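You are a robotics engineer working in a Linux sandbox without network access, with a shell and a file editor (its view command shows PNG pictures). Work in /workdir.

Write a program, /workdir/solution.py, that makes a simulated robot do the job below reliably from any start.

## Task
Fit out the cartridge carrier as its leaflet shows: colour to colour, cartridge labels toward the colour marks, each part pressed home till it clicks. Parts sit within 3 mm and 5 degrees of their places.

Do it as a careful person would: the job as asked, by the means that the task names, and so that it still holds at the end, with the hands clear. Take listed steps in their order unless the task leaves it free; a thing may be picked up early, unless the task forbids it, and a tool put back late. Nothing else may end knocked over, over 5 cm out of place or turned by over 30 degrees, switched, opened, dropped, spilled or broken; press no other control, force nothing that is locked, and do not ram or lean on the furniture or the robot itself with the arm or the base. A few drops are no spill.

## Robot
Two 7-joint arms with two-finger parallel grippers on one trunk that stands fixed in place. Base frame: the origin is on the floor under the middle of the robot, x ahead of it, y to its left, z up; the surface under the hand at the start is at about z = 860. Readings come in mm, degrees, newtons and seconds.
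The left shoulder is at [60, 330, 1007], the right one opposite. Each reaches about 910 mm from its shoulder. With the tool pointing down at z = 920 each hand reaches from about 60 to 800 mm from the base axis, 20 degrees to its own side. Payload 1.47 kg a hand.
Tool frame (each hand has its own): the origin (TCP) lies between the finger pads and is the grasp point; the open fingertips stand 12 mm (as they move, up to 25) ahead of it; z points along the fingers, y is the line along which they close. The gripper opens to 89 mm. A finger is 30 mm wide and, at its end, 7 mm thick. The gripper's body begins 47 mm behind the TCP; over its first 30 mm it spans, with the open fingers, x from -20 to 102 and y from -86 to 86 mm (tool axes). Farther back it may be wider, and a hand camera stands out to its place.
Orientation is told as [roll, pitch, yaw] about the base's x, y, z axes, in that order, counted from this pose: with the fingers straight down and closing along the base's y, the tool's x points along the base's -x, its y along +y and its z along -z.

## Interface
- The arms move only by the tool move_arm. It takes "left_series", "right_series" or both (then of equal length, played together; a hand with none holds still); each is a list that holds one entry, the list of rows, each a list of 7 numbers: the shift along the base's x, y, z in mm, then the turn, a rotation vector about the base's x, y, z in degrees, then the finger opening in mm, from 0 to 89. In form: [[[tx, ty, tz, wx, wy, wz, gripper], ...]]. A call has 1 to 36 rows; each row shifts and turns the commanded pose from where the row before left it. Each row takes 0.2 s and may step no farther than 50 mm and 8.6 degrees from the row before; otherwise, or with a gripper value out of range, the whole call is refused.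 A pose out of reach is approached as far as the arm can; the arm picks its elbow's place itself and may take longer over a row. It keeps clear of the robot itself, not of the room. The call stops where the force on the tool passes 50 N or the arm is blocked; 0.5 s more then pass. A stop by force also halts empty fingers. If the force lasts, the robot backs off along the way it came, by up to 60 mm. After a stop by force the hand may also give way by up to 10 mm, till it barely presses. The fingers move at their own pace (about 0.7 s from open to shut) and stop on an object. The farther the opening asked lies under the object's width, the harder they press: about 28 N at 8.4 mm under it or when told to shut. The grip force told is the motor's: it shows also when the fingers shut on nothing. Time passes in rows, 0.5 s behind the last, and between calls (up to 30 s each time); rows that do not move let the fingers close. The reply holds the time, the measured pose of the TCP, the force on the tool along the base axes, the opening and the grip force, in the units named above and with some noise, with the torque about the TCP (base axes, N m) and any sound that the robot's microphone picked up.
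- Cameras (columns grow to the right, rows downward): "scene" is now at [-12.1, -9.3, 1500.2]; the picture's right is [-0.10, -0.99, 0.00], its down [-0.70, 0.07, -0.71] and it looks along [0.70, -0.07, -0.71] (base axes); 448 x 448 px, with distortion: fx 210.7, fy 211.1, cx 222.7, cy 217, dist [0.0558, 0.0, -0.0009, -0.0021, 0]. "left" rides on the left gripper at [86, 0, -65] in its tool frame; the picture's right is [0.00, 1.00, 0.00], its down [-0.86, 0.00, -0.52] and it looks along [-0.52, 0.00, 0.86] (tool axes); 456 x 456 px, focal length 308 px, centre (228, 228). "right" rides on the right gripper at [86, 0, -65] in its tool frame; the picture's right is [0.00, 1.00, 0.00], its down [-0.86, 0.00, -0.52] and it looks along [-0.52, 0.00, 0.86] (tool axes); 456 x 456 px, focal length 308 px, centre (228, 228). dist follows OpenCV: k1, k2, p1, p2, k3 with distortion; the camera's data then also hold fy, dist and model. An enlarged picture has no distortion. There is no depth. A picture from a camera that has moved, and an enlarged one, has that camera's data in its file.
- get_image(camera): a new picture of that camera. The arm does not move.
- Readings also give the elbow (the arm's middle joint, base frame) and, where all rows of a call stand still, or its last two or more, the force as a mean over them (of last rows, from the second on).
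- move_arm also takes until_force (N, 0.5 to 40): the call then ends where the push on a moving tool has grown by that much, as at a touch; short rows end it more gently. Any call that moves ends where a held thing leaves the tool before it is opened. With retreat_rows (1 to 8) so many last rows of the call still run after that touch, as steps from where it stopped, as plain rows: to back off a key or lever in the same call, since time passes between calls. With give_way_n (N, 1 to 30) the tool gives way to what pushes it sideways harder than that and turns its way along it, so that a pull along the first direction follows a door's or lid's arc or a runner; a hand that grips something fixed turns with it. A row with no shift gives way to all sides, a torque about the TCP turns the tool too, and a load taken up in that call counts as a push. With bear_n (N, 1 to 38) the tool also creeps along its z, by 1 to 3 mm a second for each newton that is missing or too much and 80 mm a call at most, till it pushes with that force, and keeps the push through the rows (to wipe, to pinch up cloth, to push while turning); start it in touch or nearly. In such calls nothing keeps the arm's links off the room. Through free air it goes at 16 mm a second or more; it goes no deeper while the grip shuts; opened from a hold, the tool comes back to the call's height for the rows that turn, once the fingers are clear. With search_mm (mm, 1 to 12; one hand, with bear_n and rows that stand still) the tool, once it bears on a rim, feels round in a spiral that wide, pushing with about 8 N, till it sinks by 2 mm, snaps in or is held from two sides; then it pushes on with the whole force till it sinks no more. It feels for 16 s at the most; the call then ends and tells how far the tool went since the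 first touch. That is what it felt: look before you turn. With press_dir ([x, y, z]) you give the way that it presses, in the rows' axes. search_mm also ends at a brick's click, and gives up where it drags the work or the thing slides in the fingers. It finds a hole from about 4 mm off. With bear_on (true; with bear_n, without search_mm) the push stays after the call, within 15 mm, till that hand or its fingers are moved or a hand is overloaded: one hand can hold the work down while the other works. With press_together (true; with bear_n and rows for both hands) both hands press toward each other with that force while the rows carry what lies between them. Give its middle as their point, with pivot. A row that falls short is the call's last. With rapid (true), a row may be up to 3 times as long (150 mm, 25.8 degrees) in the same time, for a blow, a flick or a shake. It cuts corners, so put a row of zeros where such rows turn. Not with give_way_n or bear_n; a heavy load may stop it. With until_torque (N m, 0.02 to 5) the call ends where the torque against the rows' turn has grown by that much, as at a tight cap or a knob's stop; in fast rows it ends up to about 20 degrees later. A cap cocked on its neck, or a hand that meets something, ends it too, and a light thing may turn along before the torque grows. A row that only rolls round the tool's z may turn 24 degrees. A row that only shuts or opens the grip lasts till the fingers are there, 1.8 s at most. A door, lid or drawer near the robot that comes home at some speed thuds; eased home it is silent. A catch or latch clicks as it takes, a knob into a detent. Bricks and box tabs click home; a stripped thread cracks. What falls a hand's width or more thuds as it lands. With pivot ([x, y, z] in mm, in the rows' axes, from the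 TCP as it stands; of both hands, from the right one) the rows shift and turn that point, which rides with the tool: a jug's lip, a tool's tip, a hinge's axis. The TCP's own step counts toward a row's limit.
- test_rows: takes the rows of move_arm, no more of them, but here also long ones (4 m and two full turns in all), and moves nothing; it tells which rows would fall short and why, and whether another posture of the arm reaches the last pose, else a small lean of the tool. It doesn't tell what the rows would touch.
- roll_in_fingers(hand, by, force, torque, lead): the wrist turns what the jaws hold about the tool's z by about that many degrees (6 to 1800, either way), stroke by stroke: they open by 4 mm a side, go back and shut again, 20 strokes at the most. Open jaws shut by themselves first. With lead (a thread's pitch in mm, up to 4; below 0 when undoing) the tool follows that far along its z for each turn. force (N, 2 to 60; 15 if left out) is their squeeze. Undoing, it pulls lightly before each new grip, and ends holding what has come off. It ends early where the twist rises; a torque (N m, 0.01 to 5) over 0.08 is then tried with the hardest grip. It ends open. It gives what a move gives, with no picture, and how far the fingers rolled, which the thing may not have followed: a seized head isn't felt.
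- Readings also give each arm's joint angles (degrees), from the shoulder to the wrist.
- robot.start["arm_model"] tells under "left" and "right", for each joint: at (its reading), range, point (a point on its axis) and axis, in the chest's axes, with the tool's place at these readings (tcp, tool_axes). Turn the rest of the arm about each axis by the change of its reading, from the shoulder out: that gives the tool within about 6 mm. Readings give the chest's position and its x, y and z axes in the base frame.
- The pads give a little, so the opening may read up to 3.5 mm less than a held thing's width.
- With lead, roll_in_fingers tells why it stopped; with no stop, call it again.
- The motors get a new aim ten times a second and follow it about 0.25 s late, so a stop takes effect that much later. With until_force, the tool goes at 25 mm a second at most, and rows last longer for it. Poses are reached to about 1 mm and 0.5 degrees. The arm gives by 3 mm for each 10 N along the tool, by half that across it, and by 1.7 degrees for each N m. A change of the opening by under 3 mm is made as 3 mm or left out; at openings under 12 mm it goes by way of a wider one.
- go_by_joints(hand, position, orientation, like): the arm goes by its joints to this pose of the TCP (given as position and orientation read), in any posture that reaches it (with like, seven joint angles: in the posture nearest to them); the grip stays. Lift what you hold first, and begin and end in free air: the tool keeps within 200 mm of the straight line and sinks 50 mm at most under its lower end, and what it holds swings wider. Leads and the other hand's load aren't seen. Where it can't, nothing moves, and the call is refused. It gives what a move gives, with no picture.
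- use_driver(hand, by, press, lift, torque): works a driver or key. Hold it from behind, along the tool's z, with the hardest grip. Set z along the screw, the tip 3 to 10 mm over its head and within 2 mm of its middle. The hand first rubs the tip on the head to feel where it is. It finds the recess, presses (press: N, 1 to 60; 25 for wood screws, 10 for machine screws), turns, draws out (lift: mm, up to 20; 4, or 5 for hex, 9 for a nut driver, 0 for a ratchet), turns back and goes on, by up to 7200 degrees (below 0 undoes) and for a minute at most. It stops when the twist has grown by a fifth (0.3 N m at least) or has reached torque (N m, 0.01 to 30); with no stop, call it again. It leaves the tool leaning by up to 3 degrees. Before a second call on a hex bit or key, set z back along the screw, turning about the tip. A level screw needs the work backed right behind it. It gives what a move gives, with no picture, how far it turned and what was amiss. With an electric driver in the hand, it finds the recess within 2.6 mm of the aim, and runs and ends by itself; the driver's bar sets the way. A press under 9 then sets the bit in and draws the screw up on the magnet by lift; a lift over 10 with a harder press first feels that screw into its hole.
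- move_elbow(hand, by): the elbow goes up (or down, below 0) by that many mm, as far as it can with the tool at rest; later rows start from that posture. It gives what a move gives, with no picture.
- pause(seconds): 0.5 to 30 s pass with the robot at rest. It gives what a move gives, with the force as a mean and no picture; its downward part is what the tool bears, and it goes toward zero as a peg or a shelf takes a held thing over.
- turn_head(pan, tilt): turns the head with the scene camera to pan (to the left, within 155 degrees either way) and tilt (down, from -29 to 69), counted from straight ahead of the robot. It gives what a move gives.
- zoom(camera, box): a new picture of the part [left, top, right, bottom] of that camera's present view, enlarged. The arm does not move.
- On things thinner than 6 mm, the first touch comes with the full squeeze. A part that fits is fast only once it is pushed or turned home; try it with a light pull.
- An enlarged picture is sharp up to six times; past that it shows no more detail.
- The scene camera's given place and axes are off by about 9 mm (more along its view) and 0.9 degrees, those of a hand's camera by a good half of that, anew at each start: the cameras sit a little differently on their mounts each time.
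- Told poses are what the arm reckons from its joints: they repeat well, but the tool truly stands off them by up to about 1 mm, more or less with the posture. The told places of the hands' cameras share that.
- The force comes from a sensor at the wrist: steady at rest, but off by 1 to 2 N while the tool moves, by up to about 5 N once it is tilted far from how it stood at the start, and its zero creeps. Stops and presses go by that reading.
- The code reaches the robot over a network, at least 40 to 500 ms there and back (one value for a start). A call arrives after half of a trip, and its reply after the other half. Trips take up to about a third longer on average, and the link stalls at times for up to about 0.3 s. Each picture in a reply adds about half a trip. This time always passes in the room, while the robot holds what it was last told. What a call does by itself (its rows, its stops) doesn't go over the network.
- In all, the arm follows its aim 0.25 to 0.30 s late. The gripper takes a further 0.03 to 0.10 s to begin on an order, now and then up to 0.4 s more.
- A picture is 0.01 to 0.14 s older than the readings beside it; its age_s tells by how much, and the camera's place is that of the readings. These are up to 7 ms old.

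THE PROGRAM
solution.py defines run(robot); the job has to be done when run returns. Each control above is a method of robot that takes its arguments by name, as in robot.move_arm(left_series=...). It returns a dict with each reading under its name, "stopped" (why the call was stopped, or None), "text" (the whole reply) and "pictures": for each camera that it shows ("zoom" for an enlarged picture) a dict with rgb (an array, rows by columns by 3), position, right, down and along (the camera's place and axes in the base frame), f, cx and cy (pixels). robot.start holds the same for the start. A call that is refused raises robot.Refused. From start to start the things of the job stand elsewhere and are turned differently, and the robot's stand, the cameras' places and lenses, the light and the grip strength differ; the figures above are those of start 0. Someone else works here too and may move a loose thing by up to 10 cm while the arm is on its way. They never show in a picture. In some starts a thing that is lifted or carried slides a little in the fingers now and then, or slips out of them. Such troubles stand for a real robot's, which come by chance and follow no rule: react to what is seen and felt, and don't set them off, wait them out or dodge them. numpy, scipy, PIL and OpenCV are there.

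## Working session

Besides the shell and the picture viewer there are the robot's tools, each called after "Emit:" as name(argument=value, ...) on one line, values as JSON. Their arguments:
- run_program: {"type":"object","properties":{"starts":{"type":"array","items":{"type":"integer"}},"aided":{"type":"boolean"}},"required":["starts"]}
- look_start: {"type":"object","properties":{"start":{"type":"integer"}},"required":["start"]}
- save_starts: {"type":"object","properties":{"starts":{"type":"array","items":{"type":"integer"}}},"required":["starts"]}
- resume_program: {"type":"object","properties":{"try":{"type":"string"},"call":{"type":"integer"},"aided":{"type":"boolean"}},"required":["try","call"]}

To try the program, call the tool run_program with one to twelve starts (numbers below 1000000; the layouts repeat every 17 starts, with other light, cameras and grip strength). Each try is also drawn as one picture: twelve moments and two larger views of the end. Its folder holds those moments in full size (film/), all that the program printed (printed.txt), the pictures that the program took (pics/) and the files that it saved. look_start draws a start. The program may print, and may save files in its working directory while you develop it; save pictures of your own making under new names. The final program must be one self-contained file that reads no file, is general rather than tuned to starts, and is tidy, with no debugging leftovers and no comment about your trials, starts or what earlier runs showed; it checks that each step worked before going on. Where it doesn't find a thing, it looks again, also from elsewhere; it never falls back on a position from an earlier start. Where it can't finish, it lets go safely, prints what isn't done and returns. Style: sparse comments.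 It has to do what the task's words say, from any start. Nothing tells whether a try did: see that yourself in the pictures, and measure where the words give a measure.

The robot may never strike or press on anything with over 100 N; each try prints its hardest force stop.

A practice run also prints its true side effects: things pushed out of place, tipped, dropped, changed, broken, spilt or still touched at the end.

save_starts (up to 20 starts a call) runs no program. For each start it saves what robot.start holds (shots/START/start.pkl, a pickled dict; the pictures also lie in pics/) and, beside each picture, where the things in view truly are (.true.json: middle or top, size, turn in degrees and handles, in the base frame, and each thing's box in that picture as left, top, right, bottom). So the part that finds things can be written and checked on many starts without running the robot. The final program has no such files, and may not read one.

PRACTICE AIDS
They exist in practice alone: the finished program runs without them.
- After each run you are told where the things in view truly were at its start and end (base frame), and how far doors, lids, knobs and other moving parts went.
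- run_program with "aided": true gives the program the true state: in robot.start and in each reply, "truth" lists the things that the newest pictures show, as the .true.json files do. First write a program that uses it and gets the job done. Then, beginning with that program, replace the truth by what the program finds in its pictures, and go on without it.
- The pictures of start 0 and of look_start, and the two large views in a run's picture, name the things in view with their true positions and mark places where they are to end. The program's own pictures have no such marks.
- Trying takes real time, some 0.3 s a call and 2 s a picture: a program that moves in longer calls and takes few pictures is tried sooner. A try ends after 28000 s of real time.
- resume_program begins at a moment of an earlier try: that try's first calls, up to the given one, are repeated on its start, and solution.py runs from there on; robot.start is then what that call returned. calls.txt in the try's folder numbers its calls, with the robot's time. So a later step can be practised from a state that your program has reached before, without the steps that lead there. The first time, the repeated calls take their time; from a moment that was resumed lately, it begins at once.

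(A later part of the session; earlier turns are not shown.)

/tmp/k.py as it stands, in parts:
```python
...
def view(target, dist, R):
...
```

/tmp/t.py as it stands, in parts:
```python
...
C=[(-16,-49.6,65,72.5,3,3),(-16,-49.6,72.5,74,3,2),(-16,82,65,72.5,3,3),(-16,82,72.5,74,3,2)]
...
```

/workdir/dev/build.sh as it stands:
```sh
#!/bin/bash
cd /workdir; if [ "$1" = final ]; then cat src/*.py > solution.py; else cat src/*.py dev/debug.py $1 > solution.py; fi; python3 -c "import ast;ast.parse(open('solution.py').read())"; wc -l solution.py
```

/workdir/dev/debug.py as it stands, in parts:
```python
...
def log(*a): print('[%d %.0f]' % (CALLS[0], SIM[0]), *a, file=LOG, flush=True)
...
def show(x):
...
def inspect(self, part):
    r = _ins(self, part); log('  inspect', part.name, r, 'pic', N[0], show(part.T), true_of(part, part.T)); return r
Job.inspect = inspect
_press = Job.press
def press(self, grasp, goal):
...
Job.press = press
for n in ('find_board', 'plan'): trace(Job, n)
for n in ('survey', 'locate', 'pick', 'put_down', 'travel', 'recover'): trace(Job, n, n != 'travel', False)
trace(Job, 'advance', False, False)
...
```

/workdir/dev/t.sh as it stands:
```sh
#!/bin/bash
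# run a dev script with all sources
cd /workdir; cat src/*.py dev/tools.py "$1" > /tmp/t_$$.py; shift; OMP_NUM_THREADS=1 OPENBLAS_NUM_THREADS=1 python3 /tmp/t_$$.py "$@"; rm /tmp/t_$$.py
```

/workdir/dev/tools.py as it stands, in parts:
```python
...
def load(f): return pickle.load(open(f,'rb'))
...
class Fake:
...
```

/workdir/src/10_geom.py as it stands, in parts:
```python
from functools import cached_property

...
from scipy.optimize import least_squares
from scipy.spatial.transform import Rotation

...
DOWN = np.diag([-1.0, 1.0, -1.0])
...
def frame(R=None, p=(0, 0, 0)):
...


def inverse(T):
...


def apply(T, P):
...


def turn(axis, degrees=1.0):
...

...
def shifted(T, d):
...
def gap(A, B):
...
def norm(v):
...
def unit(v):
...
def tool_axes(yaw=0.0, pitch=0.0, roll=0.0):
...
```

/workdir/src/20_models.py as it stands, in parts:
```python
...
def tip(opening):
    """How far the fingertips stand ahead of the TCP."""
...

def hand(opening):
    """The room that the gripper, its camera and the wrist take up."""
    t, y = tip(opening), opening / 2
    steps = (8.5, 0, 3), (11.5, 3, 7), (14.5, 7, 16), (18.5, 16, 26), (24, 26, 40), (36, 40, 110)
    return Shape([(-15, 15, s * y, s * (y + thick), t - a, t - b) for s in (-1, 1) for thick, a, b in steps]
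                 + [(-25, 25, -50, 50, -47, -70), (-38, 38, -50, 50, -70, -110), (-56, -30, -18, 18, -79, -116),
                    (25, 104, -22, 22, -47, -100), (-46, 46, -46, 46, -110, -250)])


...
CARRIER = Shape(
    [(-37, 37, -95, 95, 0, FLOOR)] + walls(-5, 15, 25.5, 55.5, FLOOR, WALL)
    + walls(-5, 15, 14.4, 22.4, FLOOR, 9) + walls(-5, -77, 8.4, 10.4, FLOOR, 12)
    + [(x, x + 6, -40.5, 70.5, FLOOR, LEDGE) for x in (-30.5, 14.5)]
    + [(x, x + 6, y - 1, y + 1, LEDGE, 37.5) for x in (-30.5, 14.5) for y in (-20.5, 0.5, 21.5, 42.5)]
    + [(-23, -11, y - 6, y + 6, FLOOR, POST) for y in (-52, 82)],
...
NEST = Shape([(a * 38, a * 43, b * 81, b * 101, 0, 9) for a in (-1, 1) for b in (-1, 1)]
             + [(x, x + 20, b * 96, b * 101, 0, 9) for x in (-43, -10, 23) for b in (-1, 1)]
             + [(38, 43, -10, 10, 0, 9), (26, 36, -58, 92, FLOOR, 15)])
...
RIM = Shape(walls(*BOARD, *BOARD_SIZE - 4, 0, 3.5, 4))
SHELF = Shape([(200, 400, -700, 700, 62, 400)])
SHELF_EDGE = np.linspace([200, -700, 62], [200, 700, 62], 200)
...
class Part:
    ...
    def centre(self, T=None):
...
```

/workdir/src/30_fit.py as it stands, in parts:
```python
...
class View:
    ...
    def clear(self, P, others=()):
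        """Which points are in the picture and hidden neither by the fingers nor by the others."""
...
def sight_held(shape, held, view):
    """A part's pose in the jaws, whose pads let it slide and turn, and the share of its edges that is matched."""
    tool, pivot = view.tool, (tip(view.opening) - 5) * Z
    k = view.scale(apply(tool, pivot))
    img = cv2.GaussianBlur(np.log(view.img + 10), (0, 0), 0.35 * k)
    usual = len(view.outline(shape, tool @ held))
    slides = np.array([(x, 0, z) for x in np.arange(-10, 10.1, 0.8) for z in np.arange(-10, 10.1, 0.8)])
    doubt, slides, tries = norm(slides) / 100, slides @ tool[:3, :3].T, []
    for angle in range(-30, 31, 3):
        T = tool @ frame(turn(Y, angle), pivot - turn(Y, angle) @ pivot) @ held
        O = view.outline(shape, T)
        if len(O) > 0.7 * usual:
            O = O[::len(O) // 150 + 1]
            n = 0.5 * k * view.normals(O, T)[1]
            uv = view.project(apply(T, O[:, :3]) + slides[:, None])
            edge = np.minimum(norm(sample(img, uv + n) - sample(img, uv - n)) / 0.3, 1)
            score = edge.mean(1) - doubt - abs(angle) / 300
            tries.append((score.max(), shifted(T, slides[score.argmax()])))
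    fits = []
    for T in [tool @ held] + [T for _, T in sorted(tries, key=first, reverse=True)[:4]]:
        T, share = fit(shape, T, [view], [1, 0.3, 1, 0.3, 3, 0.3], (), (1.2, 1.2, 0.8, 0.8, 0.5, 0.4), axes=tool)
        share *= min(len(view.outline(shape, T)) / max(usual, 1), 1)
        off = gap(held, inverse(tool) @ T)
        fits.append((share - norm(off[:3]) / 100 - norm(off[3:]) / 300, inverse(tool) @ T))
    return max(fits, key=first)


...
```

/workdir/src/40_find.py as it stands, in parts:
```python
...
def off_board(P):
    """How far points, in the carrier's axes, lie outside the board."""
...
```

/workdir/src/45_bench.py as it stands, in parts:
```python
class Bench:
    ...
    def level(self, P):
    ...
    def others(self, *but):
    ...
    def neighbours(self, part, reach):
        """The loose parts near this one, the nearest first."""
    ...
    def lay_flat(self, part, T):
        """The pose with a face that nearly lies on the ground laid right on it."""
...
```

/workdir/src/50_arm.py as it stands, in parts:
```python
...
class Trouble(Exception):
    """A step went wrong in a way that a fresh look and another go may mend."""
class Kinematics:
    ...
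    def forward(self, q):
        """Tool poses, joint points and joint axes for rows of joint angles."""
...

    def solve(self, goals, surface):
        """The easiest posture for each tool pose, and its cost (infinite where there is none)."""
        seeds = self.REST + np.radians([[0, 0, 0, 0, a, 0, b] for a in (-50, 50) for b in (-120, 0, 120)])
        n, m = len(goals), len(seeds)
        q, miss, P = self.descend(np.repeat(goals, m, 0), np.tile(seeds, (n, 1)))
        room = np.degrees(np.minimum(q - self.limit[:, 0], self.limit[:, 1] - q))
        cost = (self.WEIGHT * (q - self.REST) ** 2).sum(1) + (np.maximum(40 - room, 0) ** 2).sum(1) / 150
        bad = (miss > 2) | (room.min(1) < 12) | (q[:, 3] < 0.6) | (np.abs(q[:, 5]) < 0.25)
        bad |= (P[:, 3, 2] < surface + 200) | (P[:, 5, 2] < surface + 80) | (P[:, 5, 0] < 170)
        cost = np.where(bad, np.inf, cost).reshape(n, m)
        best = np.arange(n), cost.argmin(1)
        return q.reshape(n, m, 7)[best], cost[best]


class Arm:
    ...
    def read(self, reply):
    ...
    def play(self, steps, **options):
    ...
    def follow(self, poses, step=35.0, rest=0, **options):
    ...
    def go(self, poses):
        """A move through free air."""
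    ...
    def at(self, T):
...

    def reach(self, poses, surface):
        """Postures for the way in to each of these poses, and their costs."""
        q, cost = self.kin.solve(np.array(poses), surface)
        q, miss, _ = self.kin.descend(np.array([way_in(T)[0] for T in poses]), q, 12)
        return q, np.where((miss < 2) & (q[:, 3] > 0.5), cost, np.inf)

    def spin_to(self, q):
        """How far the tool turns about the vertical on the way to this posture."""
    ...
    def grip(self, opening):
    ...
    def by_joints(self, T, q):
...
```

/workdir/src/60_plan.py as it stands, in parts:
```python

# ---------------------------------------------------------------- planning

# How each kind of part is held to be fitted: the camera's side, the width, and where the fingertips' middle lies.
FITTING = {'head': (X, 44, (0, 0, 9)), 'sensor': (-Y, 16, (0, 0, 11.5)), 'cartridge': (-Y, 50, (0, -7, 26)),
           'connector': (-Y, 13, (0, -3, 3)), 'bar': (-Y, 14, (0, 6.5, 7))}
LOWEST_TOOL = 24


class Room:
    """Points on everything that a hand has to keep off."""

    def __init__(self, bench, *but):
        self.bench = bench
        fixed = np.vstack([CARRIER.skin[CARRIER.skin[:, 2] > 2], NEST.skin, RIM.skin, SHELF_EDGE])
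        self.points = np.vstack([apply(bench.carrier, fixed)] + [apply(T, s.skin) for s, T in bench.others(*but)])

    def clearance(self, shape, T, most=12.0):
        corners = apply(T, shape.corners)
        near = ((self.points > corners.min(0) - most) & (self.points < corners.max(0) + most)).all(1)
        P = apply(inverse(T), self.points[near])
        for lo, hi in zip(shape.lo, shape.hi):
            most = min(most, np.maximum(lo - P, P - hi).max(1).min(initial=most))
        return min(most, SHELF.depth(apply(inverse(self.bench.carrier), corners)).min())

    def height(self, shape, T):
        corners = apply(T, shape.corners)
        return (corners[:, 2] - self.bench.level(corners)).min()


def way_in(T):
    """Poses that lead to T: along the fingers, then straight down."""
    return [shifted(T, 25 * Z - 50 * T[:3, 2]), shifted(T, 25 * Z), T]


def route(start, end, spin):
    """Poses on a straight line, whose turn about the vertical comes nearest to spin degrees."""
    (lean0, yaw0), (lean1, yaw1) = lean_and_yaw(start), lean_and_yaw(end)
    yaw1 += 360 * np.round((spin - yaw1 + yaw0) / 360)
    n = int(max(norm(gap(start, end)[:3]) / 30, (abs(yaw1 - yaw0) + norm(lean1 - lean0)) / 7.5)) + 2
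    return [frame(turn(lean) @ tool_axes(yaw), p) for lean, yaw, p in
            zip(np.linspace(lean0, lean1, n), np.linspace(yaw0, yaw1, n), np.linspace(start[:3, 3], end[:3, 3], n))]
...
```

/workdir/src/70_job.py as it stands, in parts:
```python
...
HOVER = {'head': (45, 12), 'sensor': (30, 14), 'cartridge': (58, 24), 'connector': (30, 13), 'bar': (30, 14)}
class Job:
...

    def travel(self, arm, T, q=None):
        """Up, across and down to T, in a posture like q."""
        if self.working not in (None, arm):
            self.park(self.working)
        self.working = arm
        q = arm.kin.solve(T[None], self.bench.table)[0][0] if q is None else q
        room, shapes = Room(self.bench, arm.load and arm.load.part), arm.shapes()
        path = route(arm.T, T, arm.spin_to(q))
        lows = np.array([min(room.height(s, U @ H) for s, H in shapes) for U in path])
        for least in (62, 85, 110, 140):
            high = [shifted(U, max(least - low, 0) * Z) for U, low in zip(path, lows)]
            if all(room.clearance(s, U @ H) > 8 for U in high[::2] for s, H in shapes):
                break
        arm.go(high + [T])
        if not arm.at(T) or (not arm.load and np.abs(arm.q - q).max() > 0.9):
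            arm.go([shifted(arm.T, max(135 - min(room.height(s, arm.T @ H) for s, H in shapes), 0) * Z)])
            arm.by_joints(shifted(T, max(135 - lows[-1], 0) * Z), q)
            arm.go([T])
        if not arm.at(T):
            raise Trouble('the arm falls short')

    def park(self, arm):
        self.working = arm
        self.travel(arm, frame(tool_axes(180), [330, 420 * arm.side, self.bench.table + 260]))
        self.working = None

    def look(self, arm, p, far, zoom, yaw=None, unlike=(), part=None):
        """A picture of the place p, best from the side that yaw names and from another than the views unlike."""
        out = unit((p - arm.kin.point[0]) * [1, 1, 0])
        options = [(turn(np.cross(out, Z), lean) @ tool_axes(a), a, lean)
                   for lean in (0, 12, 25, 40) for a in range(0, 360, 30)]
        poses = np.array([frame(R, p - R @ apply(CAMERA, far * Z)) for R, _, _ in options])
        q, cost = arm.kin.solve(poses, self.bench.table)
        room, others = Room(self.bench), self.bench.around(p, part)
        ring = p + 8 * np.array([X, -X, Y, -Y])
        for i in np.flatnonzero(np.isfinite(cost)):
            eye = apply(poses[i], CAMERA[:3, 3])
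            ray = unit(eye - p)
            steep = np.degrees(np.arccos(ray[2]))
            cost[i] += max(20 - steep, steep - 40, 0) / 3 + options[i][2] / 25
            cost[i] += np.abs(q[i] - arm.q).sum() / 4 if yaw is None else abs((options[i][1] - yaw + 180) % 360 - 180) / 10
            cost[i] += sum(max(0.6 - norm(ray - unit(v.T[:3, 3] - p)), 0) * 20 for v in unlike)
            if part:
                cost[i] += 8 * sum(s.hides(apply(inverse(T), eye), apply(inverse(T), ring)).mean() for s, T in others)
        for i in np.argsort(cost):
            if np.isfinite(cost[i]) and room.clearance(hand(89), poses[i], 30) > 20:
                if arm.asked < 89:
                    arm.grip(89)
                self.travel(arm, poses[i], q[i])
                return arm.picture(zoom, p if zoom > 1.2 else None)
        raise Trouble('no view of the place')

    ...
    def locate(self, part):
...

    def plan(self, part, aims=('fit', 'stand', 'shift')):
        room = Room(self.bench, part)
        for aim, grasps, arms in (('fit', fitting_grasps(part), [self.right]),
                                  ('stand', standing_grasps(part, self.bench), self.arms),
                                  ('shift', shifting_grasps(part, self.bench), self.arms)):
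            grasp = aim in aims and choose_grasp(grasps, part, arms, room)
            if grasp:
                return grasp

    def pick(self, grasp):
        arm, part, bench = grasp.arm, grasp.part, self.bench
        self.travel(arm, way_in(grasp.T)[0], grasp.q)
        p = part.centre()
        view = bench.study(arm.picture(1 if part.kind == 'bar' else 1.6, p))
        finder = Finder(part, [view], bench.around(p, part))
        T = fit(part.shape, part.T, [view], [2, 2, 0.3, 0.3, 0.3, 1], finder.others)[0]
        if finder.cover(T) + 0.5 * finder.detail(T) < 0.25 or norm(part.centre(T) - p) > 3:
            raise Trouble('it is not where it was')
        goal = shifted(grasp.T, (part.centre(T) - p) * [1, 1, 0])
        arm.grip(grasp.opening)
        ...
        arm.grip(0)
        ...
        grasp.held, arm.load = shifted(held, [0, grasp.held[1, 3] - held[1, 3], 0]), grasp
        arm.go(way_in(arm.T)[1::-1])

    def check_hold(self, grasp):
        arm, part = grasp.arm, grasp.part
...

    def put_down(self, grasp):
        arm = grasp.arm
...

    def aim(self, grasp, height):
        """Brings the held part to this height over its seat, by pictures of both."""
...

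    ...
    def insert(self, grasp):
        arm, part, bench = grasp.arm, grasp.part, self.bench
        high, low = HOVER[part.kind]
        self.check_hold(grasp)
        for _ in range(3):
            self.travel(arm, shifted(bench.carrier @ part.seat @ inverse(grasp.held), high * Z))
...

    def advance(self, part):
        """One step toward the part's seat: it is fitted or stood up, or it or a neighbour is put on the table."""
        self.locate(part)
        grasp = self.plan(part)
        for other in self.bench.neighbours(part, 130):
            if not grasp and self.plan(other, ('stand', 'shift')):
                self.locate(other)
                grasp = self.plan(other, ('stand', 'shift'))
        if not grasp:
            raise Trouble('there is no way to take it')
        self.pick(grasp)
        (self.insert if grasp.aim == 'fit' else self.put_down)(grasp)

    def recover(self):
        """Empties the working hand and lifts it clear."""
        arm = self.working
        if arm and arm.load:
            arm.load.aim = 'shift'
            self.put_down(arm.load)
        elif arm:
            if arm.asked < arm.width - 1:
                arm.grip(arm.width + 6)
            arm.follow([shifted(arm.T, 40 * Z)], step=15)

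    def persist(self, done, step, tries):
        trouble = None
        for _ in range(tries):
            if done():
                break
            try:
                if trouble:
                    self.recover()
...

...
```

```bash
cd /workdir && python3 - <<'E'
def sub(f,a,b,n=1):
    s=open(f).read(); assert a in s,(f,a); open(f,'w').write(s.replace(a,b,n))
sub('src/30_fit.py','''        fits.append((share - norm(off[:3]) / 100 - norm(off[3:]) / 300, inverse(tool) @ T))
    return max(fits, key=first)
''','''        fits.append((share - norm(off[:3]) / 100 - norm(off[3:]) / 300, T))
    share, T = max(fits, key=first)
    # One picture tells distance poorly, so only a clear change of it counts.
    middle = shape.corners.mean(0)
    ray = unit(apply(T, middle) - view.T[:3, 3])
    farther = (apply(T, middle) - apply(tool @ held, middle)) @ ray
    return share, inverse(tool) @ shifted(T, -np.clip(farther, -1, 2.5) * ray)
''')
s=open('src/50_arm.py').read()
s=s.replace('def solve(self, goals, surface):','def solve(self, goals, bench):')
s=s.replace('''        bad |= (P[:, 3, 2] < surface + 200) | (P[:, 5, 2] < surface + 80) | (P[:, 5, 0] < 170)
''','''        wrist = P[:, 5]
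        bad |= (P[:, 3, 2] < bench.table + 200) | (wrist[:, 2] < bench.table + 80) | (wrist[:, 0] < 235)
        bad |= apply(inverse(bench.carrier), P[:, 4:])[..., 0].max(1) > SHELF.lo[0, 0] - 50
''')
s=s.replace('def reach(self, poses, surface):','def reach(self, poses, bench):').replace('self.kin.solve(np.array(poses), surface)','self.kin.solve(np.array(poses), bench)')
open('src/50_arm.py','w').write(s)

open('src/60_plan.py','w').write('''

# ---------------------------------------------------------------- planning

# How each kind of part is held to be fitted: the camera's side, the width, and where the fingertips' middle lies.
FITTING = {'head': (X, 44, (0, 0, 9)), 'sensor': (-Y, 16, (0, 0, 11.5)), 'cartridge': (-Y, 50, (0, -7, 26)),
           'connector': (-Y, 13, (0, -3, 3)), 'bar': (-Y, 14, (0, 6.5, 7))}
LOWEST_TOOL = 24


def lean_and_yaw(T):
    lean = unit(np.cross(-Z, T[:3, 2])) * np.degrees(np.arccos(np.clip(-T[2, 2], -1, 1)))
    R = turn(-lean) @ T[:3, :3] @ DOWN
    return lean, np.degrees(np.arctan2(R[1, 0], R[0, 0]))


def way_in(T):
    """Poses that lead to T: along the fingers, then straight down."""
    return [shifted(T, 25 * Z - 50 * T[:3, 2]), shifted(T, 25 * Z), T]


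def straight(start, end, spin):
    """Poses on a straight line, whose turn about the vertical comes nearest to spin degrees."""
    (lean0, yaw0), (lean1, yaw1) = lean_and_yaw(start), lean_and_yaw(end)
    yaw1 += 360 * np.round((spin - yaw1 + yaw0) / 360)
    n = int(max(norm(gap(start, end)[:3]) / 28, (abs(yaw1 - yaw0) + norm(lean1 - lean0)) / 7.5)) + 2
    ends = np.r_[lean0, yaw0, start[:3, 3]], np.r_[lean1, yaw1, end[:3, 3]]
    return [frame(turn(x[:3]) @ tool_axes(x[3]), x[4:]) for x in np.linspace(*ends, n)]


class Room:
    """Points on everything that a hand has to keep off."""

    def __init__(self, bench, *but):
        self.bench, self.back = bench, inverse(bench.carrier)
        fixed = np.vstack([CARRIER.skin[CARRIER.skin[:, 2] > 2], NEST.skin, RIM.skin])
        self.things = np.vstack([apply(T, s.skin) for s, T in bench.others(*but) + [(CARRIER, bench.carrier)]])
        self.points = np.vstack([apply(bench.carrier, np.r_[fixed, SHELF_EDGE]), self.things])

    def clearance(self, shape, T, most=12.0):
        corners = apply(T, shape.corners)
        near = ((self.points > corners.min(0) - most) & (self.points < corners.max(0) + most)).all(1)
        P = apply(inverse(T), self.points[near])
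        for lo, hi in zip(shape.lo, shape.hi):
            most = min(most, np.maximum(lo - P, P - hi).max(1).min(initial=most))
        return min(most, SHELF.depth(apply(self.back, corners)).min())

    def height(self, shape, T):
        corners = apply(T, shape.corners)
        return (corners[:, 2] - self.bench.level(corners)).min()

    def route(self, shapes, path, least):
        """The path drawn back from the shelf and lifted over everything, and so high over the ground at least."""
        poses = []
        for T in path:
            far = max(apply(self.back @ T @ H, s.corners)[:, 0].max() for s, H in shapes) - SHELF.lo[0, 0] + 12
            T = shifted(T, -max(far, 0) * self.bench.carrier[:3, 0])
            T = shifted(T, max(least - min(self.height(s, T @ H) for s, H in shapes), 0) * Z)
            for _ in range(15):
                if min(self.clearance(s, T @ H) for s, H in shapes) < 10:
                    T = shifted(T, 8 * Z)
            poses.append(T)
        z = np.pad([T[2, 3] for T in poses], 1, 'edge')
        poses = [shifted(T, (max(z[i:i + 3]) - T[2, 3]) * Z) for i, T in enumerate(poses)]
        return poses[:1] + poses + poses[-1:]


class Grasp:
    """A tool pose on a part: to 'fit' it, to 'stand' it up or to 'shift' it elsewhere."""

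    def __init__(self, aim, part, pose, T, width, cost=0.0):
        self.aim, self.part, self.T, self.width, self.cost = aim, part, T, width, cost
        self.held = inverse(T) @ pose
        self.opening = self.arm = self.q = None


def jaw_lines(part):
    """The level lines along which the jaws can close, each with the width there and the points to be covered."""
    R = part.T[:3, :3]
    if part.kind != 'connector':
        skin = (part.shape if part.kind == 'head' else part.face).skin
        sides = [(R[:, i], np.ptp(skin[:, i]), np.abs(skin - part.middle)[:, i]) for i in range(3) if abs(R[2, i]) < 0.3]
        return [(s * y, width, apply(part.T, skin[out > width / 2 - 0.1]))
                for y, width, out in sides for s in (1, -1) if width < 60]
    body, ends = apply(part.T, np.linspace(Z, 13 * Z, 13)), apply(part.T, [0 * Z, 25 * Z])
    if R[2, 2] > 0.9:
        return [(turn(Z, a) @ X, 13, body) for a in range(0, 360, 30)]
    lines = [(unit(np.cross(Z, R[:, 2])), 13, body)] + [(unit(R[:, 2] * [1, 1, 0]), 25, ends)] * int(abs(R[2, 2]) < 0.2)
    return [(s * y, width, core) for y, width, core in lines for s in (1, -1)]


def side_grasps(aim, part, bench, line, lean, offsets, cost):
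    """Grasps along a jaw line, from as deep as the ground allows upward, whose pads hold enough of the part."""
    y, width, core = line
    over, depth, enough = (0.6, 1.8, 0.6) if part.kind == 'connector' else (1.5, 4.5, 0.03)
    side = unit(np.cross(Z, y))
    R = turn(y, -lean) @ np.column_stack([side, y, np.cross(side, y)])
    corners = np.array([(a, b * (width / 2 + 12), 0) for a in (-15, 15) for b in (-1, 1)]) @ R.T
    grasps = []
    for offset in offsets:
        tips = core.mean(0) + offset * side
        drop = min((tips[2] + corners[:, 2] - bench.level(tips + corners)).min() - over, tips[2] - core[:, 2].max() + 20)
        for rise in (0, 3.5, 7, 10.5):
            T = frame(R, tips - (drop - rise) * Z - tip(width) * R[:, 2])
            P = apply(inverse(T), core)
            share = ((np.abs(P[:, 0]) < (10 if len(core) == 2 else 13.5)) & (P[:, 2] < tip(width) - depth)).mean()
            if share > enough:
                grasps.append(Grasp(aim, part, part.T, T, width, cost + abs(offset) / 10 + rise / 7 - 2 * share))
    return grasps


def fitting_grasps(part, bench):
    camera, width, tips = FITTING[part.kind]
    hold = frame(np.column_stack([camera, np.cross(-Z, camera), -Z]), tips + tip(width) * Z)
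    if part.T[2, 2] > 0.97:
        for yaw in range(0, 360, {'cartridge': 360, 'connector': 30}.get(part.kind, 180)):
            pose = part.T @ frame(turn(Z, yaw))
            yield [Grasp('fit', part, pose, pose @ hold, width)]


def standing_grasps(part, bench):
    """Grasps of a lying part with the camera toward its top, so that it stands once the tool lies low."""
    up = part.T[:3, 2]
    lean = LOWEST_TOOL - np.degrees(np.arcsin(np.clip(up[2], -1, 1))) * (up[2] > -0.9)
    for line in jaw_lines(part) if up[2] < 0.9 else ():
        if up[2] < -0.9 or unit(np.cross(Z, line[0])) @ up > 0.7:
            if part.kind == 'connector':
                options = [(np.clip(lean, -10, most), (8.5, 11), (10 - most) / 8) for most in (10, 6)]
            else:
                offsets = (4, 10, 16) if part.kind == 'cartridge' else (3.5,)
                options = [(lean + more, offsets, abs(more) / 10) for more in (1, -5, 10)]
            yield from (side_grasps('stand', part, bench, line, *option) for option in options)


def shifting_grasps(part, bench):
    offsets = (0, 5, -5, 9, -9, 14, -14, 20, -20) + (40, -40, 60, -60) * (part.kind == 'bar')
    for line in jaw_lines(part):
        for lean in (0, 12, -12, 25, -25, 45, -45):
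            yield side_grasps('shift', part, bench, line, lean, offsets, abs(lean) / 30 + 2 * (len(line[2]) == 2))


def freest(grasps, room):
    """The best of these grasps that the open hand gets to without touching anything."""
    best = None
    for g in sorted(grasps, key=lambda g: g.cost):
        if best and g.cost >= best.cost:
            break
        for spare in (14, 9, 6):
            g.opening = round(g.width) + spare
            shape = hand(g.opening)
            margin = room.clearance(shape, g.T, 6)
            if margin > 1.2:
                break
        skin = g.part.shape.skin
        if margin > 1.2 and room.height(shape, g.T) > 0.2 \\
                and hand(g.width).depth(apply(g.held, skin[skin[:, 2] > 45])).min(initial=9) > 1 \\
                and min(room.clearance(shape, T, 6) for T in [shifted(g.T, 10 * Z)] + way_in(g.T)[:2]) > 1.2:
            g.cost += (6 - margin) / 3 + (14 - spare) / 4
            best = g if best is None or g.cost < best.cost else best
    return best


def choose_grasp(part, room, arms, aims=('fit', 'stand', 'shift')):
    """The grasp that brings the part furthest on. The last of the arms does the fitting."""
    for aim in aims:
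        groups = {'fit': fitting_grasps, 'stand': standing_grasps, 'shift': shifting_grasps}[aim](part, room.bench)
        free, options = [g for group in groups for g in [freest(group, room)] if g], []
        for arm in (arms[-1:] if aim == 'fit' else arms) if free else ():
            q, cost = arm.reach([g.T for g in free], room.bench)
            options += [(c + g.cost, g, arm, q) for c, g, q in zip(cost, free, q) if np.isfinite(c)]
        if options:
            _, grasp, arm, q = min(options, key=first)
            grasp.arm, grasp.q = arm, q
            return grasp


def setting_axes(grasp):
    """The tool's axes, but for a turn about the vertical, in which the held part is to be let go."""
    R = grasp.T[:3, :3]
    rest = R @ grasp.held[:3, :3]
    if grasp.aim == 'stand':
        up = rest[:, 2] if rest[2, 2] > -0.9 else unit(R[:, 0] * [1, 1, 0])
        return turn(Y, 90 - max(np.degrees(np.arcsin(-R[:, 2] @ up)), LOWEST_TOOL)) @ DOWN
    i = np.abs(rest[2]).argmax()
    if grasp.part.kind == 'connector' and i != 2:
        return R
    return turn(np.degrees(np.cross(rest[:, i] * np.sign(rest[2, i]), Z))) @ R


def set_on(grasp, R, p):
    """The tool's pose with these axes that sets the held part on the point p."""
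    pose = frame(R) @ grasp.held
    return frame(R, p - np.r_[grasp.part.centre(pose)[:2], apply(pose, grasp.part.shape.corners)[:, 2].min()])


def choose_place(grasp, room, arms):
    """A free spot, well in from the table's edge, from which the next grasp goes on: tool pose, posture and spot."""
    bench, part, R = room.bench, grasp.part, setting_axes(grasp)
    grid = np.array([(x, y, 0) for x in (-260, -225, -195, -105, -70, -35, 0, 35) for y in range(-285, 320, 30)])
    spots, radius = apply(bench.carrier, grid), part.size.max() / 2
    spots[:, 2] = bench.level(spots)
    free = np.array([norm((room.things - p)[:, :2]).min() for p in spots]) - radius
    worth = np.maximum(65 - free, 0) / 12 + norm(spots - grasp.T[:3, 3]) / 150 + np.maximum(-grid[:, 0] - 100, 0) / 50
    usable = np.flatnonzero((free > 20) & (np.abs(off_board(grid)) > radius + 12))
    best = usable[np.argsort(worth[usable])]
    best = np.r_[best[:8], best[8::3][:16]]
    options = [(set_on(grasp, turn(Z, yaw) @ R, spots[i]), i) for i in best for yaw in range(0, 360, 30)]
    q, cost = grasp.arm.reach([T for T, _ in options], bench)
    cost += worth[[i for _, i in options]] + np.abs(q - grasp.arm.q if grasp.q is None else q - grasp.q).sum(1) / 5
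    shape, places = hand(grasp.width + 20), []
    for k in np.argsort(cost)[:np.isfinite(cost).sum()]:
        T, i = options[k]
        if min(room.clearance(shape, U) for U in way_in(T)) > 8 and room.height(shape, T) > -1 and len(places) < 25:
            places.append((T, q[k], spots[i]))
            then = copy.copy(part)
            then.T = T @ grasp.held
            if grasp.aim == 'stand' and part.kind == 'connector':
                then.T = frame(None, spots[i])
            if choose_grasp(then, room, arms, ('fit', 'stand')):
                return places[-1]
    if not places:
        raise Trouble('there is no room to put it')
    return places[0]
''')
sub('src/10_geom.py','from functools import cached_property','import copy\nfrom functools import cached_property, lru_cache')
sub('src/20_models.py','def hand(opening):','@lru_cache(100)\ndef hand(opening):')

s=open('src/70_job.py').read()
a=s.index('    def travel(self'); b=s.index('    def park(self')
s=s[:a]+'''    def travel(self, arm, T, q=None):
        """Up, across and down to T, in a posture like q."""
        if self.working not in (None, arm):
            self.park(self.working)
        self.working = arm
        q = arm.kin.solve(T[None], self.bench)[0][0] if q is None else q
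        room, shapes = Room(self.bench, arm.load and arm.load.part), arm.shapes()
        arm.go(room.route(shapes, straight(arm.T, T, arm.spin_to(q)), 30 if arm.load else 60) + [T])
        if not arm.at(T) or (not arm.load and np.abs(arm.q - q).max() > 0.9):
            arm.go(room.route(shapes, [arm.T], 135))
            arm.by_joints(room.route(shapes, [T], 135)[0], q)
            arm.go(room.route(shapes, [T], 60) + [T])
        if not arm.at(T):
            raise Trouble('the arm falls short')

'''+s[b:]
s=s.replace('arm.kin.solve(poses, self.bench.table)','arm.kin.solve(poses, self.bench)')
a=s.index('    def plan(self'); b=s.index('    def pick(self')
s=s[:a]+'''    def plan(self, part, ignoring=(), **options):
        return choose_grasp(part, Room(self.bench, part, *ignoring), self.arms, **options)

    def blocker(self, part):
        """A neighbour that is in the way of every grasp and can be taken itself."""
        near = self.bench.neighbours(part, 130)
        for n in range(1, len(near) + 1):
            if self.plan(part, near[:n]):
                return next((other for other in near[:n][::-1] + near[n:] if self.plan(other, aims=['shift'])), None)

'''+s[b:]
s=s.replace('''        arm.go(way_in(arm.T)[1::-1])

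    def check_hold''','''        by_shelf = apply(inverse(bench.carrier), p)[0] > 130
        arm.go(way_in(arm.T)[1::-1] if by_shelf else [shifted(arm.T, 30 * Z)])

    def check_hold''')
a=s.index('    def put_down(self'); b=s.index('    def aim(self')
s=s[:a]+'''    def put_down(self, grasp, T, q, spot):
        arm = grasp.arm
        self.travel(arm, shifted(T, 25 * Z), q)
        before = grasp.held
        self.check_hold(grasp)
        slid = np.clip(gap(before, grasp.held)[4], -12, 20) if grasp.aim == 'stand' else 0
        T = set_on(grasp, T[:3, :3] @ turn(Y, -slid * (abs(slid) > 3)), spot)
        if not arm.follow([shifted(T, 4 * Z)], step=4, until_force=4)['stopped']:
            arm.follow([shifted(T, -5 * Z)], step=0.8, until_force=3)
        arm.grip(grasp.width + 20)
        arm.follow(way_in(arm.T)[1::-1], step=15)

'''+s[b:]
a=s.index('    def advance(self'); b=s.index('    def persist(self')
s=s[:a]+'''    def advance(self, part):
        """One step toward the part's seat: it is fitted or stood up, or it or a neighbour is moved."""
        self.locate(part)
        grasp = self.plan(part)
        other = None if grasp else self.blocker(part)
        if other:
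            self.locate(other)
            grasp = self.plan(other, aims=['stand', 'shift'])
        if not grasp:
            raise Trouble('there is no way to take it')
        if grasp.aim == 'fit':
            self.pick(grasp)
            self.insert(grasp)
        else:
            place = choose_place(grasp, Room(self.bench, grasp.part), self.arms)
            self.pick(grasp)
            self.put_down(grasp, *place)

    def recover(self):
        """Empties the working hand and lifts it clear."""
        arm = self.working
        if arm and arm.load:
            grasp = arm.load
            grasp.aim, grasp.q = 'shift', arm.q
            self.put_down(grasp, *choose_place(grasp, Room(self.bench, grasp.part), self.arms))
        elif arm:
            if arm.asked < arm.width - 1:
                arm.grip(arm.width + 6)
            arm.follow([shifted(arm.T, 40 * Z)], step=15)

'''+s[b:]
s=s.replace('''        high, low = HOVER[part.kind]
        self.check_hold(grasp)
''','''        high, low = HOVER[part.kind]
''')
open('src/70_job.py','w').write(s)
sub('src/60_plan.py','np.abs(q - grasp.arm.q if grasp.q is None else q - grasp.q)','np.abs(q - grasp.q)')
E
cat > dev/plan_test.py <<'E'
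rng=np.random.default_rng(int(sys.argv[1])); N=int(sys.argv[2])
job=Job(Fake(4)); b=job.bench; import collections
stat=collections.Counter()
for n in range(N):
    b.carrier=frame(None,[rng.choice([571,621]),rng.choice([-65,-115]),866]); b.table=860
    k=rng.choice([0,1,1,2,3,4,7,7,7,8,12]); 
    for i,p in enumerate(b.parts): p.T=None; p.seated=i<k
    part=b.parts[k]; room=Room(b,part)
    while 1:
        R=turn(Z,rng.uniform(0,360))@part.rests[0]
        c=apply(b.carrier,[rng.uniform(-190,160),rng.uniform(-290,320),0]) if n%2 else apply(b.carrier,[rng.uniform(-75,75),rng.uniform(-140,140),0])
        T=frame(R,c-R@part.middle); C=apply(T,part.shape.corners); lv=b.level(C)
        if np.ptp(lv)>0: continue
        T=shifted(T,(lv[0]-C[:,2].min())*Z)
        q=apply(inverse(b.carrier),apply(T,part.shape.skin))
        if part.shape.depth(apply(inverse(T),room.points)).min()>0.3 and (np.maximum(abs(q[:,0])-37,abs(q[:,1])-95)>0).all(): break
    part.T=T; seq=[]; t0=time.time(); rel=apply(inverse(b.carrier),part.centre()).round()[:2]; up=T[:3,2].round(1)
    for step in range(5):
        g=job.plan(part)
        if g is None: seq.append('NONE'); break
        seq.append(g.aim+'-'+g.arm.hand[0])
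        if g.aim=='fit': break
        try: U,q,spot=choose_place(g,room,job.arms)
        except Trouble: seq.append('NOPLACE'); break
        part.T=U@g.held
        if g.aim=='stand': part.T=frame(None,spot) if part.kind=='connector' else b.lay_flat(part,part.T)
        seq[-1]+='%s'%apply(inverse(b.carrier),spot)[:2].round()
    stat[part.kind,len(seq),seq[-1]]+=1
    if seq[-1]!='fit-r' or len(seq)>3 or n<6: print(part.name,rel,up,seq,'%.1fs'%(time.time()-t0),flush=True)
print(sorted(stat.items()))
E
(dev/t.sh dev/plan_test.py 1 50 > /tmp/p1.txt 2>&1 & dev/t.sh dev/plan_test.py 2 50 > /tmp/p2.txt 2>&1; wait); cat /tmp/p1.txt /tmp/p2.txt
```

```text
black connector [ 67. -53.] [ 0.8 -0.6 -0.1] ['stand-r[  35. -195.]', 'fit-r'] 2.4s
grey cartridge [-98. 168.] [ 1.  -0.3  0. ] ['stand-l[-70. 195.]', 'fit-r'] 1.7s
blue cartridge [ -34. -138.] [0.2 1.  0. ] ['shift-r[ -35. -195.]', 'stand-l[ -35. -255.]', 'fit-r'] 9.4s
black connector [ 34. 201.] [ 1.  -0.2 -0.1] ['stand-l[-35. 195.]', 'fit-r'] 1.4s
grey connector [ 59. -22.] [ 0.1  1.  -0.1] ['shift-r[  35. -195.]', 'stand-r[  35. -195.]', 'fit-r'] 4.6s
black connector [ 46. 271.] [ 0.2 -1.  -0.1] ['stand-l[-35. 255.]', 'fit-r'] 1.3s
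black connector [87. 79.] [ 0.6  0.8 -0.1] ['NONE'] 1.3s
black connector [  1. 120.] [ 0.7  0.7 -0.1] ['NONE'] 1.7s
[(('bar', 1, 'fit-r'), 4), (('bar', 2, 'fit-r'), 1), (('cartridge', 2, 'fit-r'), 6), (('cartridge', 3, 'fit-r'), 5), (('connector', 1, 'NONE'), 2), (('connector', 2, 'fit-r'), 10), (('connector', 3, 'fit-r'), 8), (('head', 1, 'fit-r'), 5), (('sensor', 2, 'fit-r'), 6), (('sensor', 3, 'fit-r'), 3)]
orange sensor [-61.  28.] [ 0.4 -0.9  0. ] ['shift-r[-70. 165.]', 'stand-l[-70. 165.]', 'fit-r'] 13.2s
black connector [-171. -122.] [ 0.9 -0.4 -0.1] ['shift-l[-105.  135.]', 'stand-r[-70. 165.]', 'fit-r'] 3.1s
black cartridge [ -60. -129.] [ 1.  -0.2  0. ] ['stand-r[ -35. -225.]', 'fit-r'] 1.6s
black connector [124. 219.] [ 0.3  1.  -0.1] ['shift-l[ 35. 225.]', 'stand-l[-35. 225.]', 'fit-r'] 3.6s
black connector [ -58. -134.] [-0.6  0.8 -0.1] ['stand-r[ -70. -165.]', 'fit-r'] 1.5s
grey connector [-14. 282.] [-0.7  0.7 -0.1] ['stand-l[-35. 225.]', 'fit-r'] 2.2s
black connector [  28. -111.] [-0.7  0.7 -0.1] ['NONE'] 1.5s
grey connector [58. 31.] [ 0.9  0.5 -0.1] ['NONE'] 2.7s
[(('bar', 1, 'fit-r'), 1), (('bar', 2, 'fit-r'), 1), (('cartridge', 2, 'fit-r'), 10), (('cartridge', 3, 'fit-r'), 2), (('connector', 1, 'NONE'), 2), (('connector', 2, 'fit-r'), 9), (('connector', 3, 'fit-r'), 8), (('head', 1, 'fit-r'), 5), (('sensor', 2, 'fit-r'), 8), (('sensor', 3, 'fit-r'), 4)]
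```

```bash
cd /workdir && python3 - <<'E'
def sub(f,a,b,n=1):
    s=open(f).read(); assert a in s,(f,a); open(f,'w').write(s.replace(a,b,n))
open('src/60_plan.py','a').write('''

def choose_drag(part, room, arms):
    """An arm, its pose and posture with the shut fingertips on the part, and a shift toward free room."""
    skin = apply(part.T, part.shape.skin)
    top = skin[skin[:, 2] > skin[:, 2].max() - 1.5].mean(0)
    ahead = unit(part.T[:3, 2 if part.T[2, 2] < 0.9 else 0] * [1, 1, 0])
    ways = [turn(Z, a) @ ahead * length for length in (15, 30) for a in range(0, 360, 180 if part.kind == 'connector' else 45)]
    nearest = KDTree(room.points)
    way = max(ways, key=lambda d: min(nearest.query(skin + s * d)[0].min() / s for s in (0.33, 0.67, 1)))
    poses, options = [], []
    for R in map(tool_axes, range(0, 360, 30)):
        tries = [frame(R, top + aside * R[:, 0] + tip(0) * Z) for aside in (0, 6, -6, 10, -10)]
        poses += [T for T in tries if min(room.clearance(hand(0), shifted(T, d)) for d in (25 * Z, 0, way / 2, way)) > 1.5][:1]
    for arm in arms if poses else ():
        q, cost = arm.reach(poses, room.bench)
        options += [(c + norm(T[:2, 3] - top[:2]) / 3, arm, T, q) for c, T, q in zip(cost, poses, q) if np.isfinite(c)]
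    if not options:
        raise Trouble('there is no way to take it')
    return *min(options, key=first)[1:], way
''')
sub('src/10_geom.py','from scipy.spatial.transform','from scipy.spatial import KDTree\nfrom scipy.spatial.transform')
sub('src/50_arm.py','bench.table + 80','bench.table + 105')
sub('src/70_job.py','-12, 20) if','-5, 20) if')
sub('src/70_job.py','''        if not grasp:
            raise Trouble('there is no way to take it')
        if grasp.aim''','''        if not grasp:
            self.drag(part)
        elif grasp.aim''')
sub('src/70_job.py','    def aim(self','''    def drag(self, part):
        arm, T, q, way = choose_drag(part, Room(self.bench, part), self.arms)
        self.travel(arm, shifted(T, 45 * Z), q)
        arm.grip(0)
        arm.follow([shifted(T, -4 * Z)], step=3, until_force=3)
        if abs(arm.T[2, 3] - T[2, 3]) < 3.5:
            arm.play([np.r_[way / 10, 0, 0, 0]] * 10 + [np.zeros(6)] * 2, bear_n=4)
            part.T = shifted(part.T, way)
        arm.follow([shifted(arm.T, 50 * Z)], step=10)

    def aim(self''')
s=open('dev/debug.py').read()
s=s.replace("'travel', 'recover')","'travel', 'recover', 'drag')").replace("('find_board', 'plan')","('find_board', 'blocker')")
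s=s.replace("_press = Job.press","""_read = Arm.read
def read(self, reply):
    load = getattr(self, 'load', None)
    try: return _read(self, reply)
    except Trouble: log('  SLIP', load.part.name, load.aim, 'part at', load.part.centre(), 'tool y', np.round(self.T[:3,1],2).tolist(), 'z', np.round(self.T[:3,2],2).tolist(), 'secs since grip %.1f' % (SIM[0] - GRIP[0])); raise
    finally:
        if not load: GRIP[0] = SIM[0]
Arm.read = read; GRIP = [0]
_press = Job.press""")
s=s.replace("'pic', N[0], show(part.T),","'pic', N[0], part.centre(), np.round(part.T[:3, 2], 1).tolist(),")
open('dev/debug.py','w').write(s)
s=open('dev/plan_test.py').read()
s=s.replace("        if g is None: seq.append('NONE'); break\n","""        if g is None:
            try: way=choose_drag(part,room,job.arms)[3]
            except Trouble: seq.append('NONE'); break
            part.T=shifted(part.T,way); seq.append('drag%s'%way[:2].round()); continue
""").replace("or n<6","")
open('dev/plan_test.py','w').write(s)
E
(dev/t.sh dev/plan_test.py 1 60 > /tmp/p1.txt 2>&1 & dev/t.sh dev/plan_test.py 2 60 > /tmp/p2.txt 2>&1; wait); cat /tmp/p1.txt /tmp/p2.txt; dev/build.sh
```

```text
black connector [87. 79.] [ 0.6  0.8 -0.1] ['NONE'] 2.8s
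[(('bar', 1, 'fit-r'), 4), (('bar', 2, 'fit-r'), 2), (('cartridge', 2, 'fit-r'), 8), (('cartridge', 3, 'fit-r'), 7), (('connector', 1, 'NONE'), 1), (('connector', 2, 'fit-r'), 11), (('connector', 3, 'fit-r'), 10), (('head', 1, 'fit-r'), 7), (('sensor', 2, 'fit-r'), 6), (('sensor', 3, 'fit-r'), 4)]
black connector [  28. -111.] [-0.7  0.7 -0.1] ['drag[ 21. -22.]', 'shift-r[  35. -195.]', 'stand-r[  35. -195.]', 'fit-r'] 6.3s
grey connector [58. 31.] [ 0.9  0.5 -0.1] ['drag[13.  8.]', 'shift-r[-35. 195.]', 'stand-l[-35. 195.]', 'fit-r'] 9.3s
[(('bar', 1, 'fit-r'), 2), (('bar', 2, 'fit-r'), 1), (('cartridge', 2, 'fit-r'), 12), (('cartridge', 3, 'fit-r'), 2), (('connector', 2, 'fit-r'), 11), (('connector', 3, 'fit-r'), 11), (('connector', 4, 'fit-r'), 2), (('head', 1, 'fit-r'), 5), (('sensor', 2, 'fit-r'), 10), (('sensor', 3, 'fit-r'), 4)]
1619 solution.py
```

```bash
cd /workdir && cat > /tmp/a.py <<'E'
job=Job(Fake(4)); b=job.bench; b.carrier=frame(None,[621,-65,866]); b.table=860
for lean in (0,12,25):
  for y in (0,-150):
    out=[]
    for x in (660,690,720,750,780):
        P=[frame(turn(Y,-lean)@tool_axes(a),[x,y,893]) for a in range(0,360,30)]
        q,c=job.right.reach(P,b); q2,c2=job.right.kin.solve(np.array(P),b); out.append((x,int(np.isfinite(c).sum()),int(np.isfinite(c2).sum())))
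    print(lean,y,out)
print(np.degrees(job.right.kin.limit).round().tolist())
for q4 in (0.2,0.35,0.5,0.6,0.8):
    T,P,A=job.right.kin.forward(np.array([[0,0.5,0,q4,0,1,0]])); print(q4,norm(P[0,5]-P[0,1]).round())
E
dev/t.sh /tmp/a.py
```

```text
0 0 [(660, 11, 11), (690, 0, 0), (720, 0, 0), (750, 0, 0), (780, 0, 0)]
0 -150 [(660, 12, 12), (690, 12, 12), (720, 12, 12), (750, 0, 0), (780, 0, 0)]
12 0 [(660, 11, 11), (690, 11, 11), (720, 11, 11), (750, 0, 0), (780, 0, 0)]
12 -150 [(660, 12, 12), (690, 12, 12), (720, 12, 12), (750, 12, 12), (780, 12, 12)]
25 0 [(660, 12, 12), (690, 12, 12), (720, 12, 12), (750, 11, 11), (780, 11, 11)]
25 -150 [(660, 12, 12), (690, 12, 12), (720, 12, 12), (750, 12, 12), (780, 12, 12)]
[[-175.0, 175.0], [-116.0, 118.0], [-175.0, 175.0], [-3.0, 181.0], [-175.0, 175.0], [-95.0, 178.0], [-175.0, 175.0]]
0.2 646.0
0.35 649.0
0.5 648.0
0.6 646.0
0.8 636.0
```

```bash
cd /workdir && python3 - <<'E'
def sub(f,a,b,n=1):
    s=open(f).read(); assert a in s,(f,a); open(f,'w').write(s.replace(a,b,n))
sub('src/60_plan.py','''    for R in map(tool_axes, range(0, 360, 30)):
        tries = [frame(R, top + aside * R[:, 0] + tip(0) * Z)''','''    for R in [turn(Y, -lean) @ tool_axes(yaw) for lean in (0, 14) for yaw in range(0, 360, 30)]:
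        tries = [frame(R, top + R @ [aside, 0, -tip(0)])''')
sub('src/60_plan.py','c + norm(T[:2, 3] - top[:2]) / 3','c + norm(apply(T, tip(0) * Z) - top) / 3 + 10 * T[0, 2]')
sub('src/70_job.py','if abs(arm.T[2, 3] - T[2, 3]) < 3.5:','if -3 < arm.T[2, 3] - T[2, 3] < 5:')
sub('src/70_job.py','* 2, bear_n=4)','* 2, bear_n=4, press_dir=[0, 0, -1])')
E
dev/build.sh
```

```text
1619 solution.py
```

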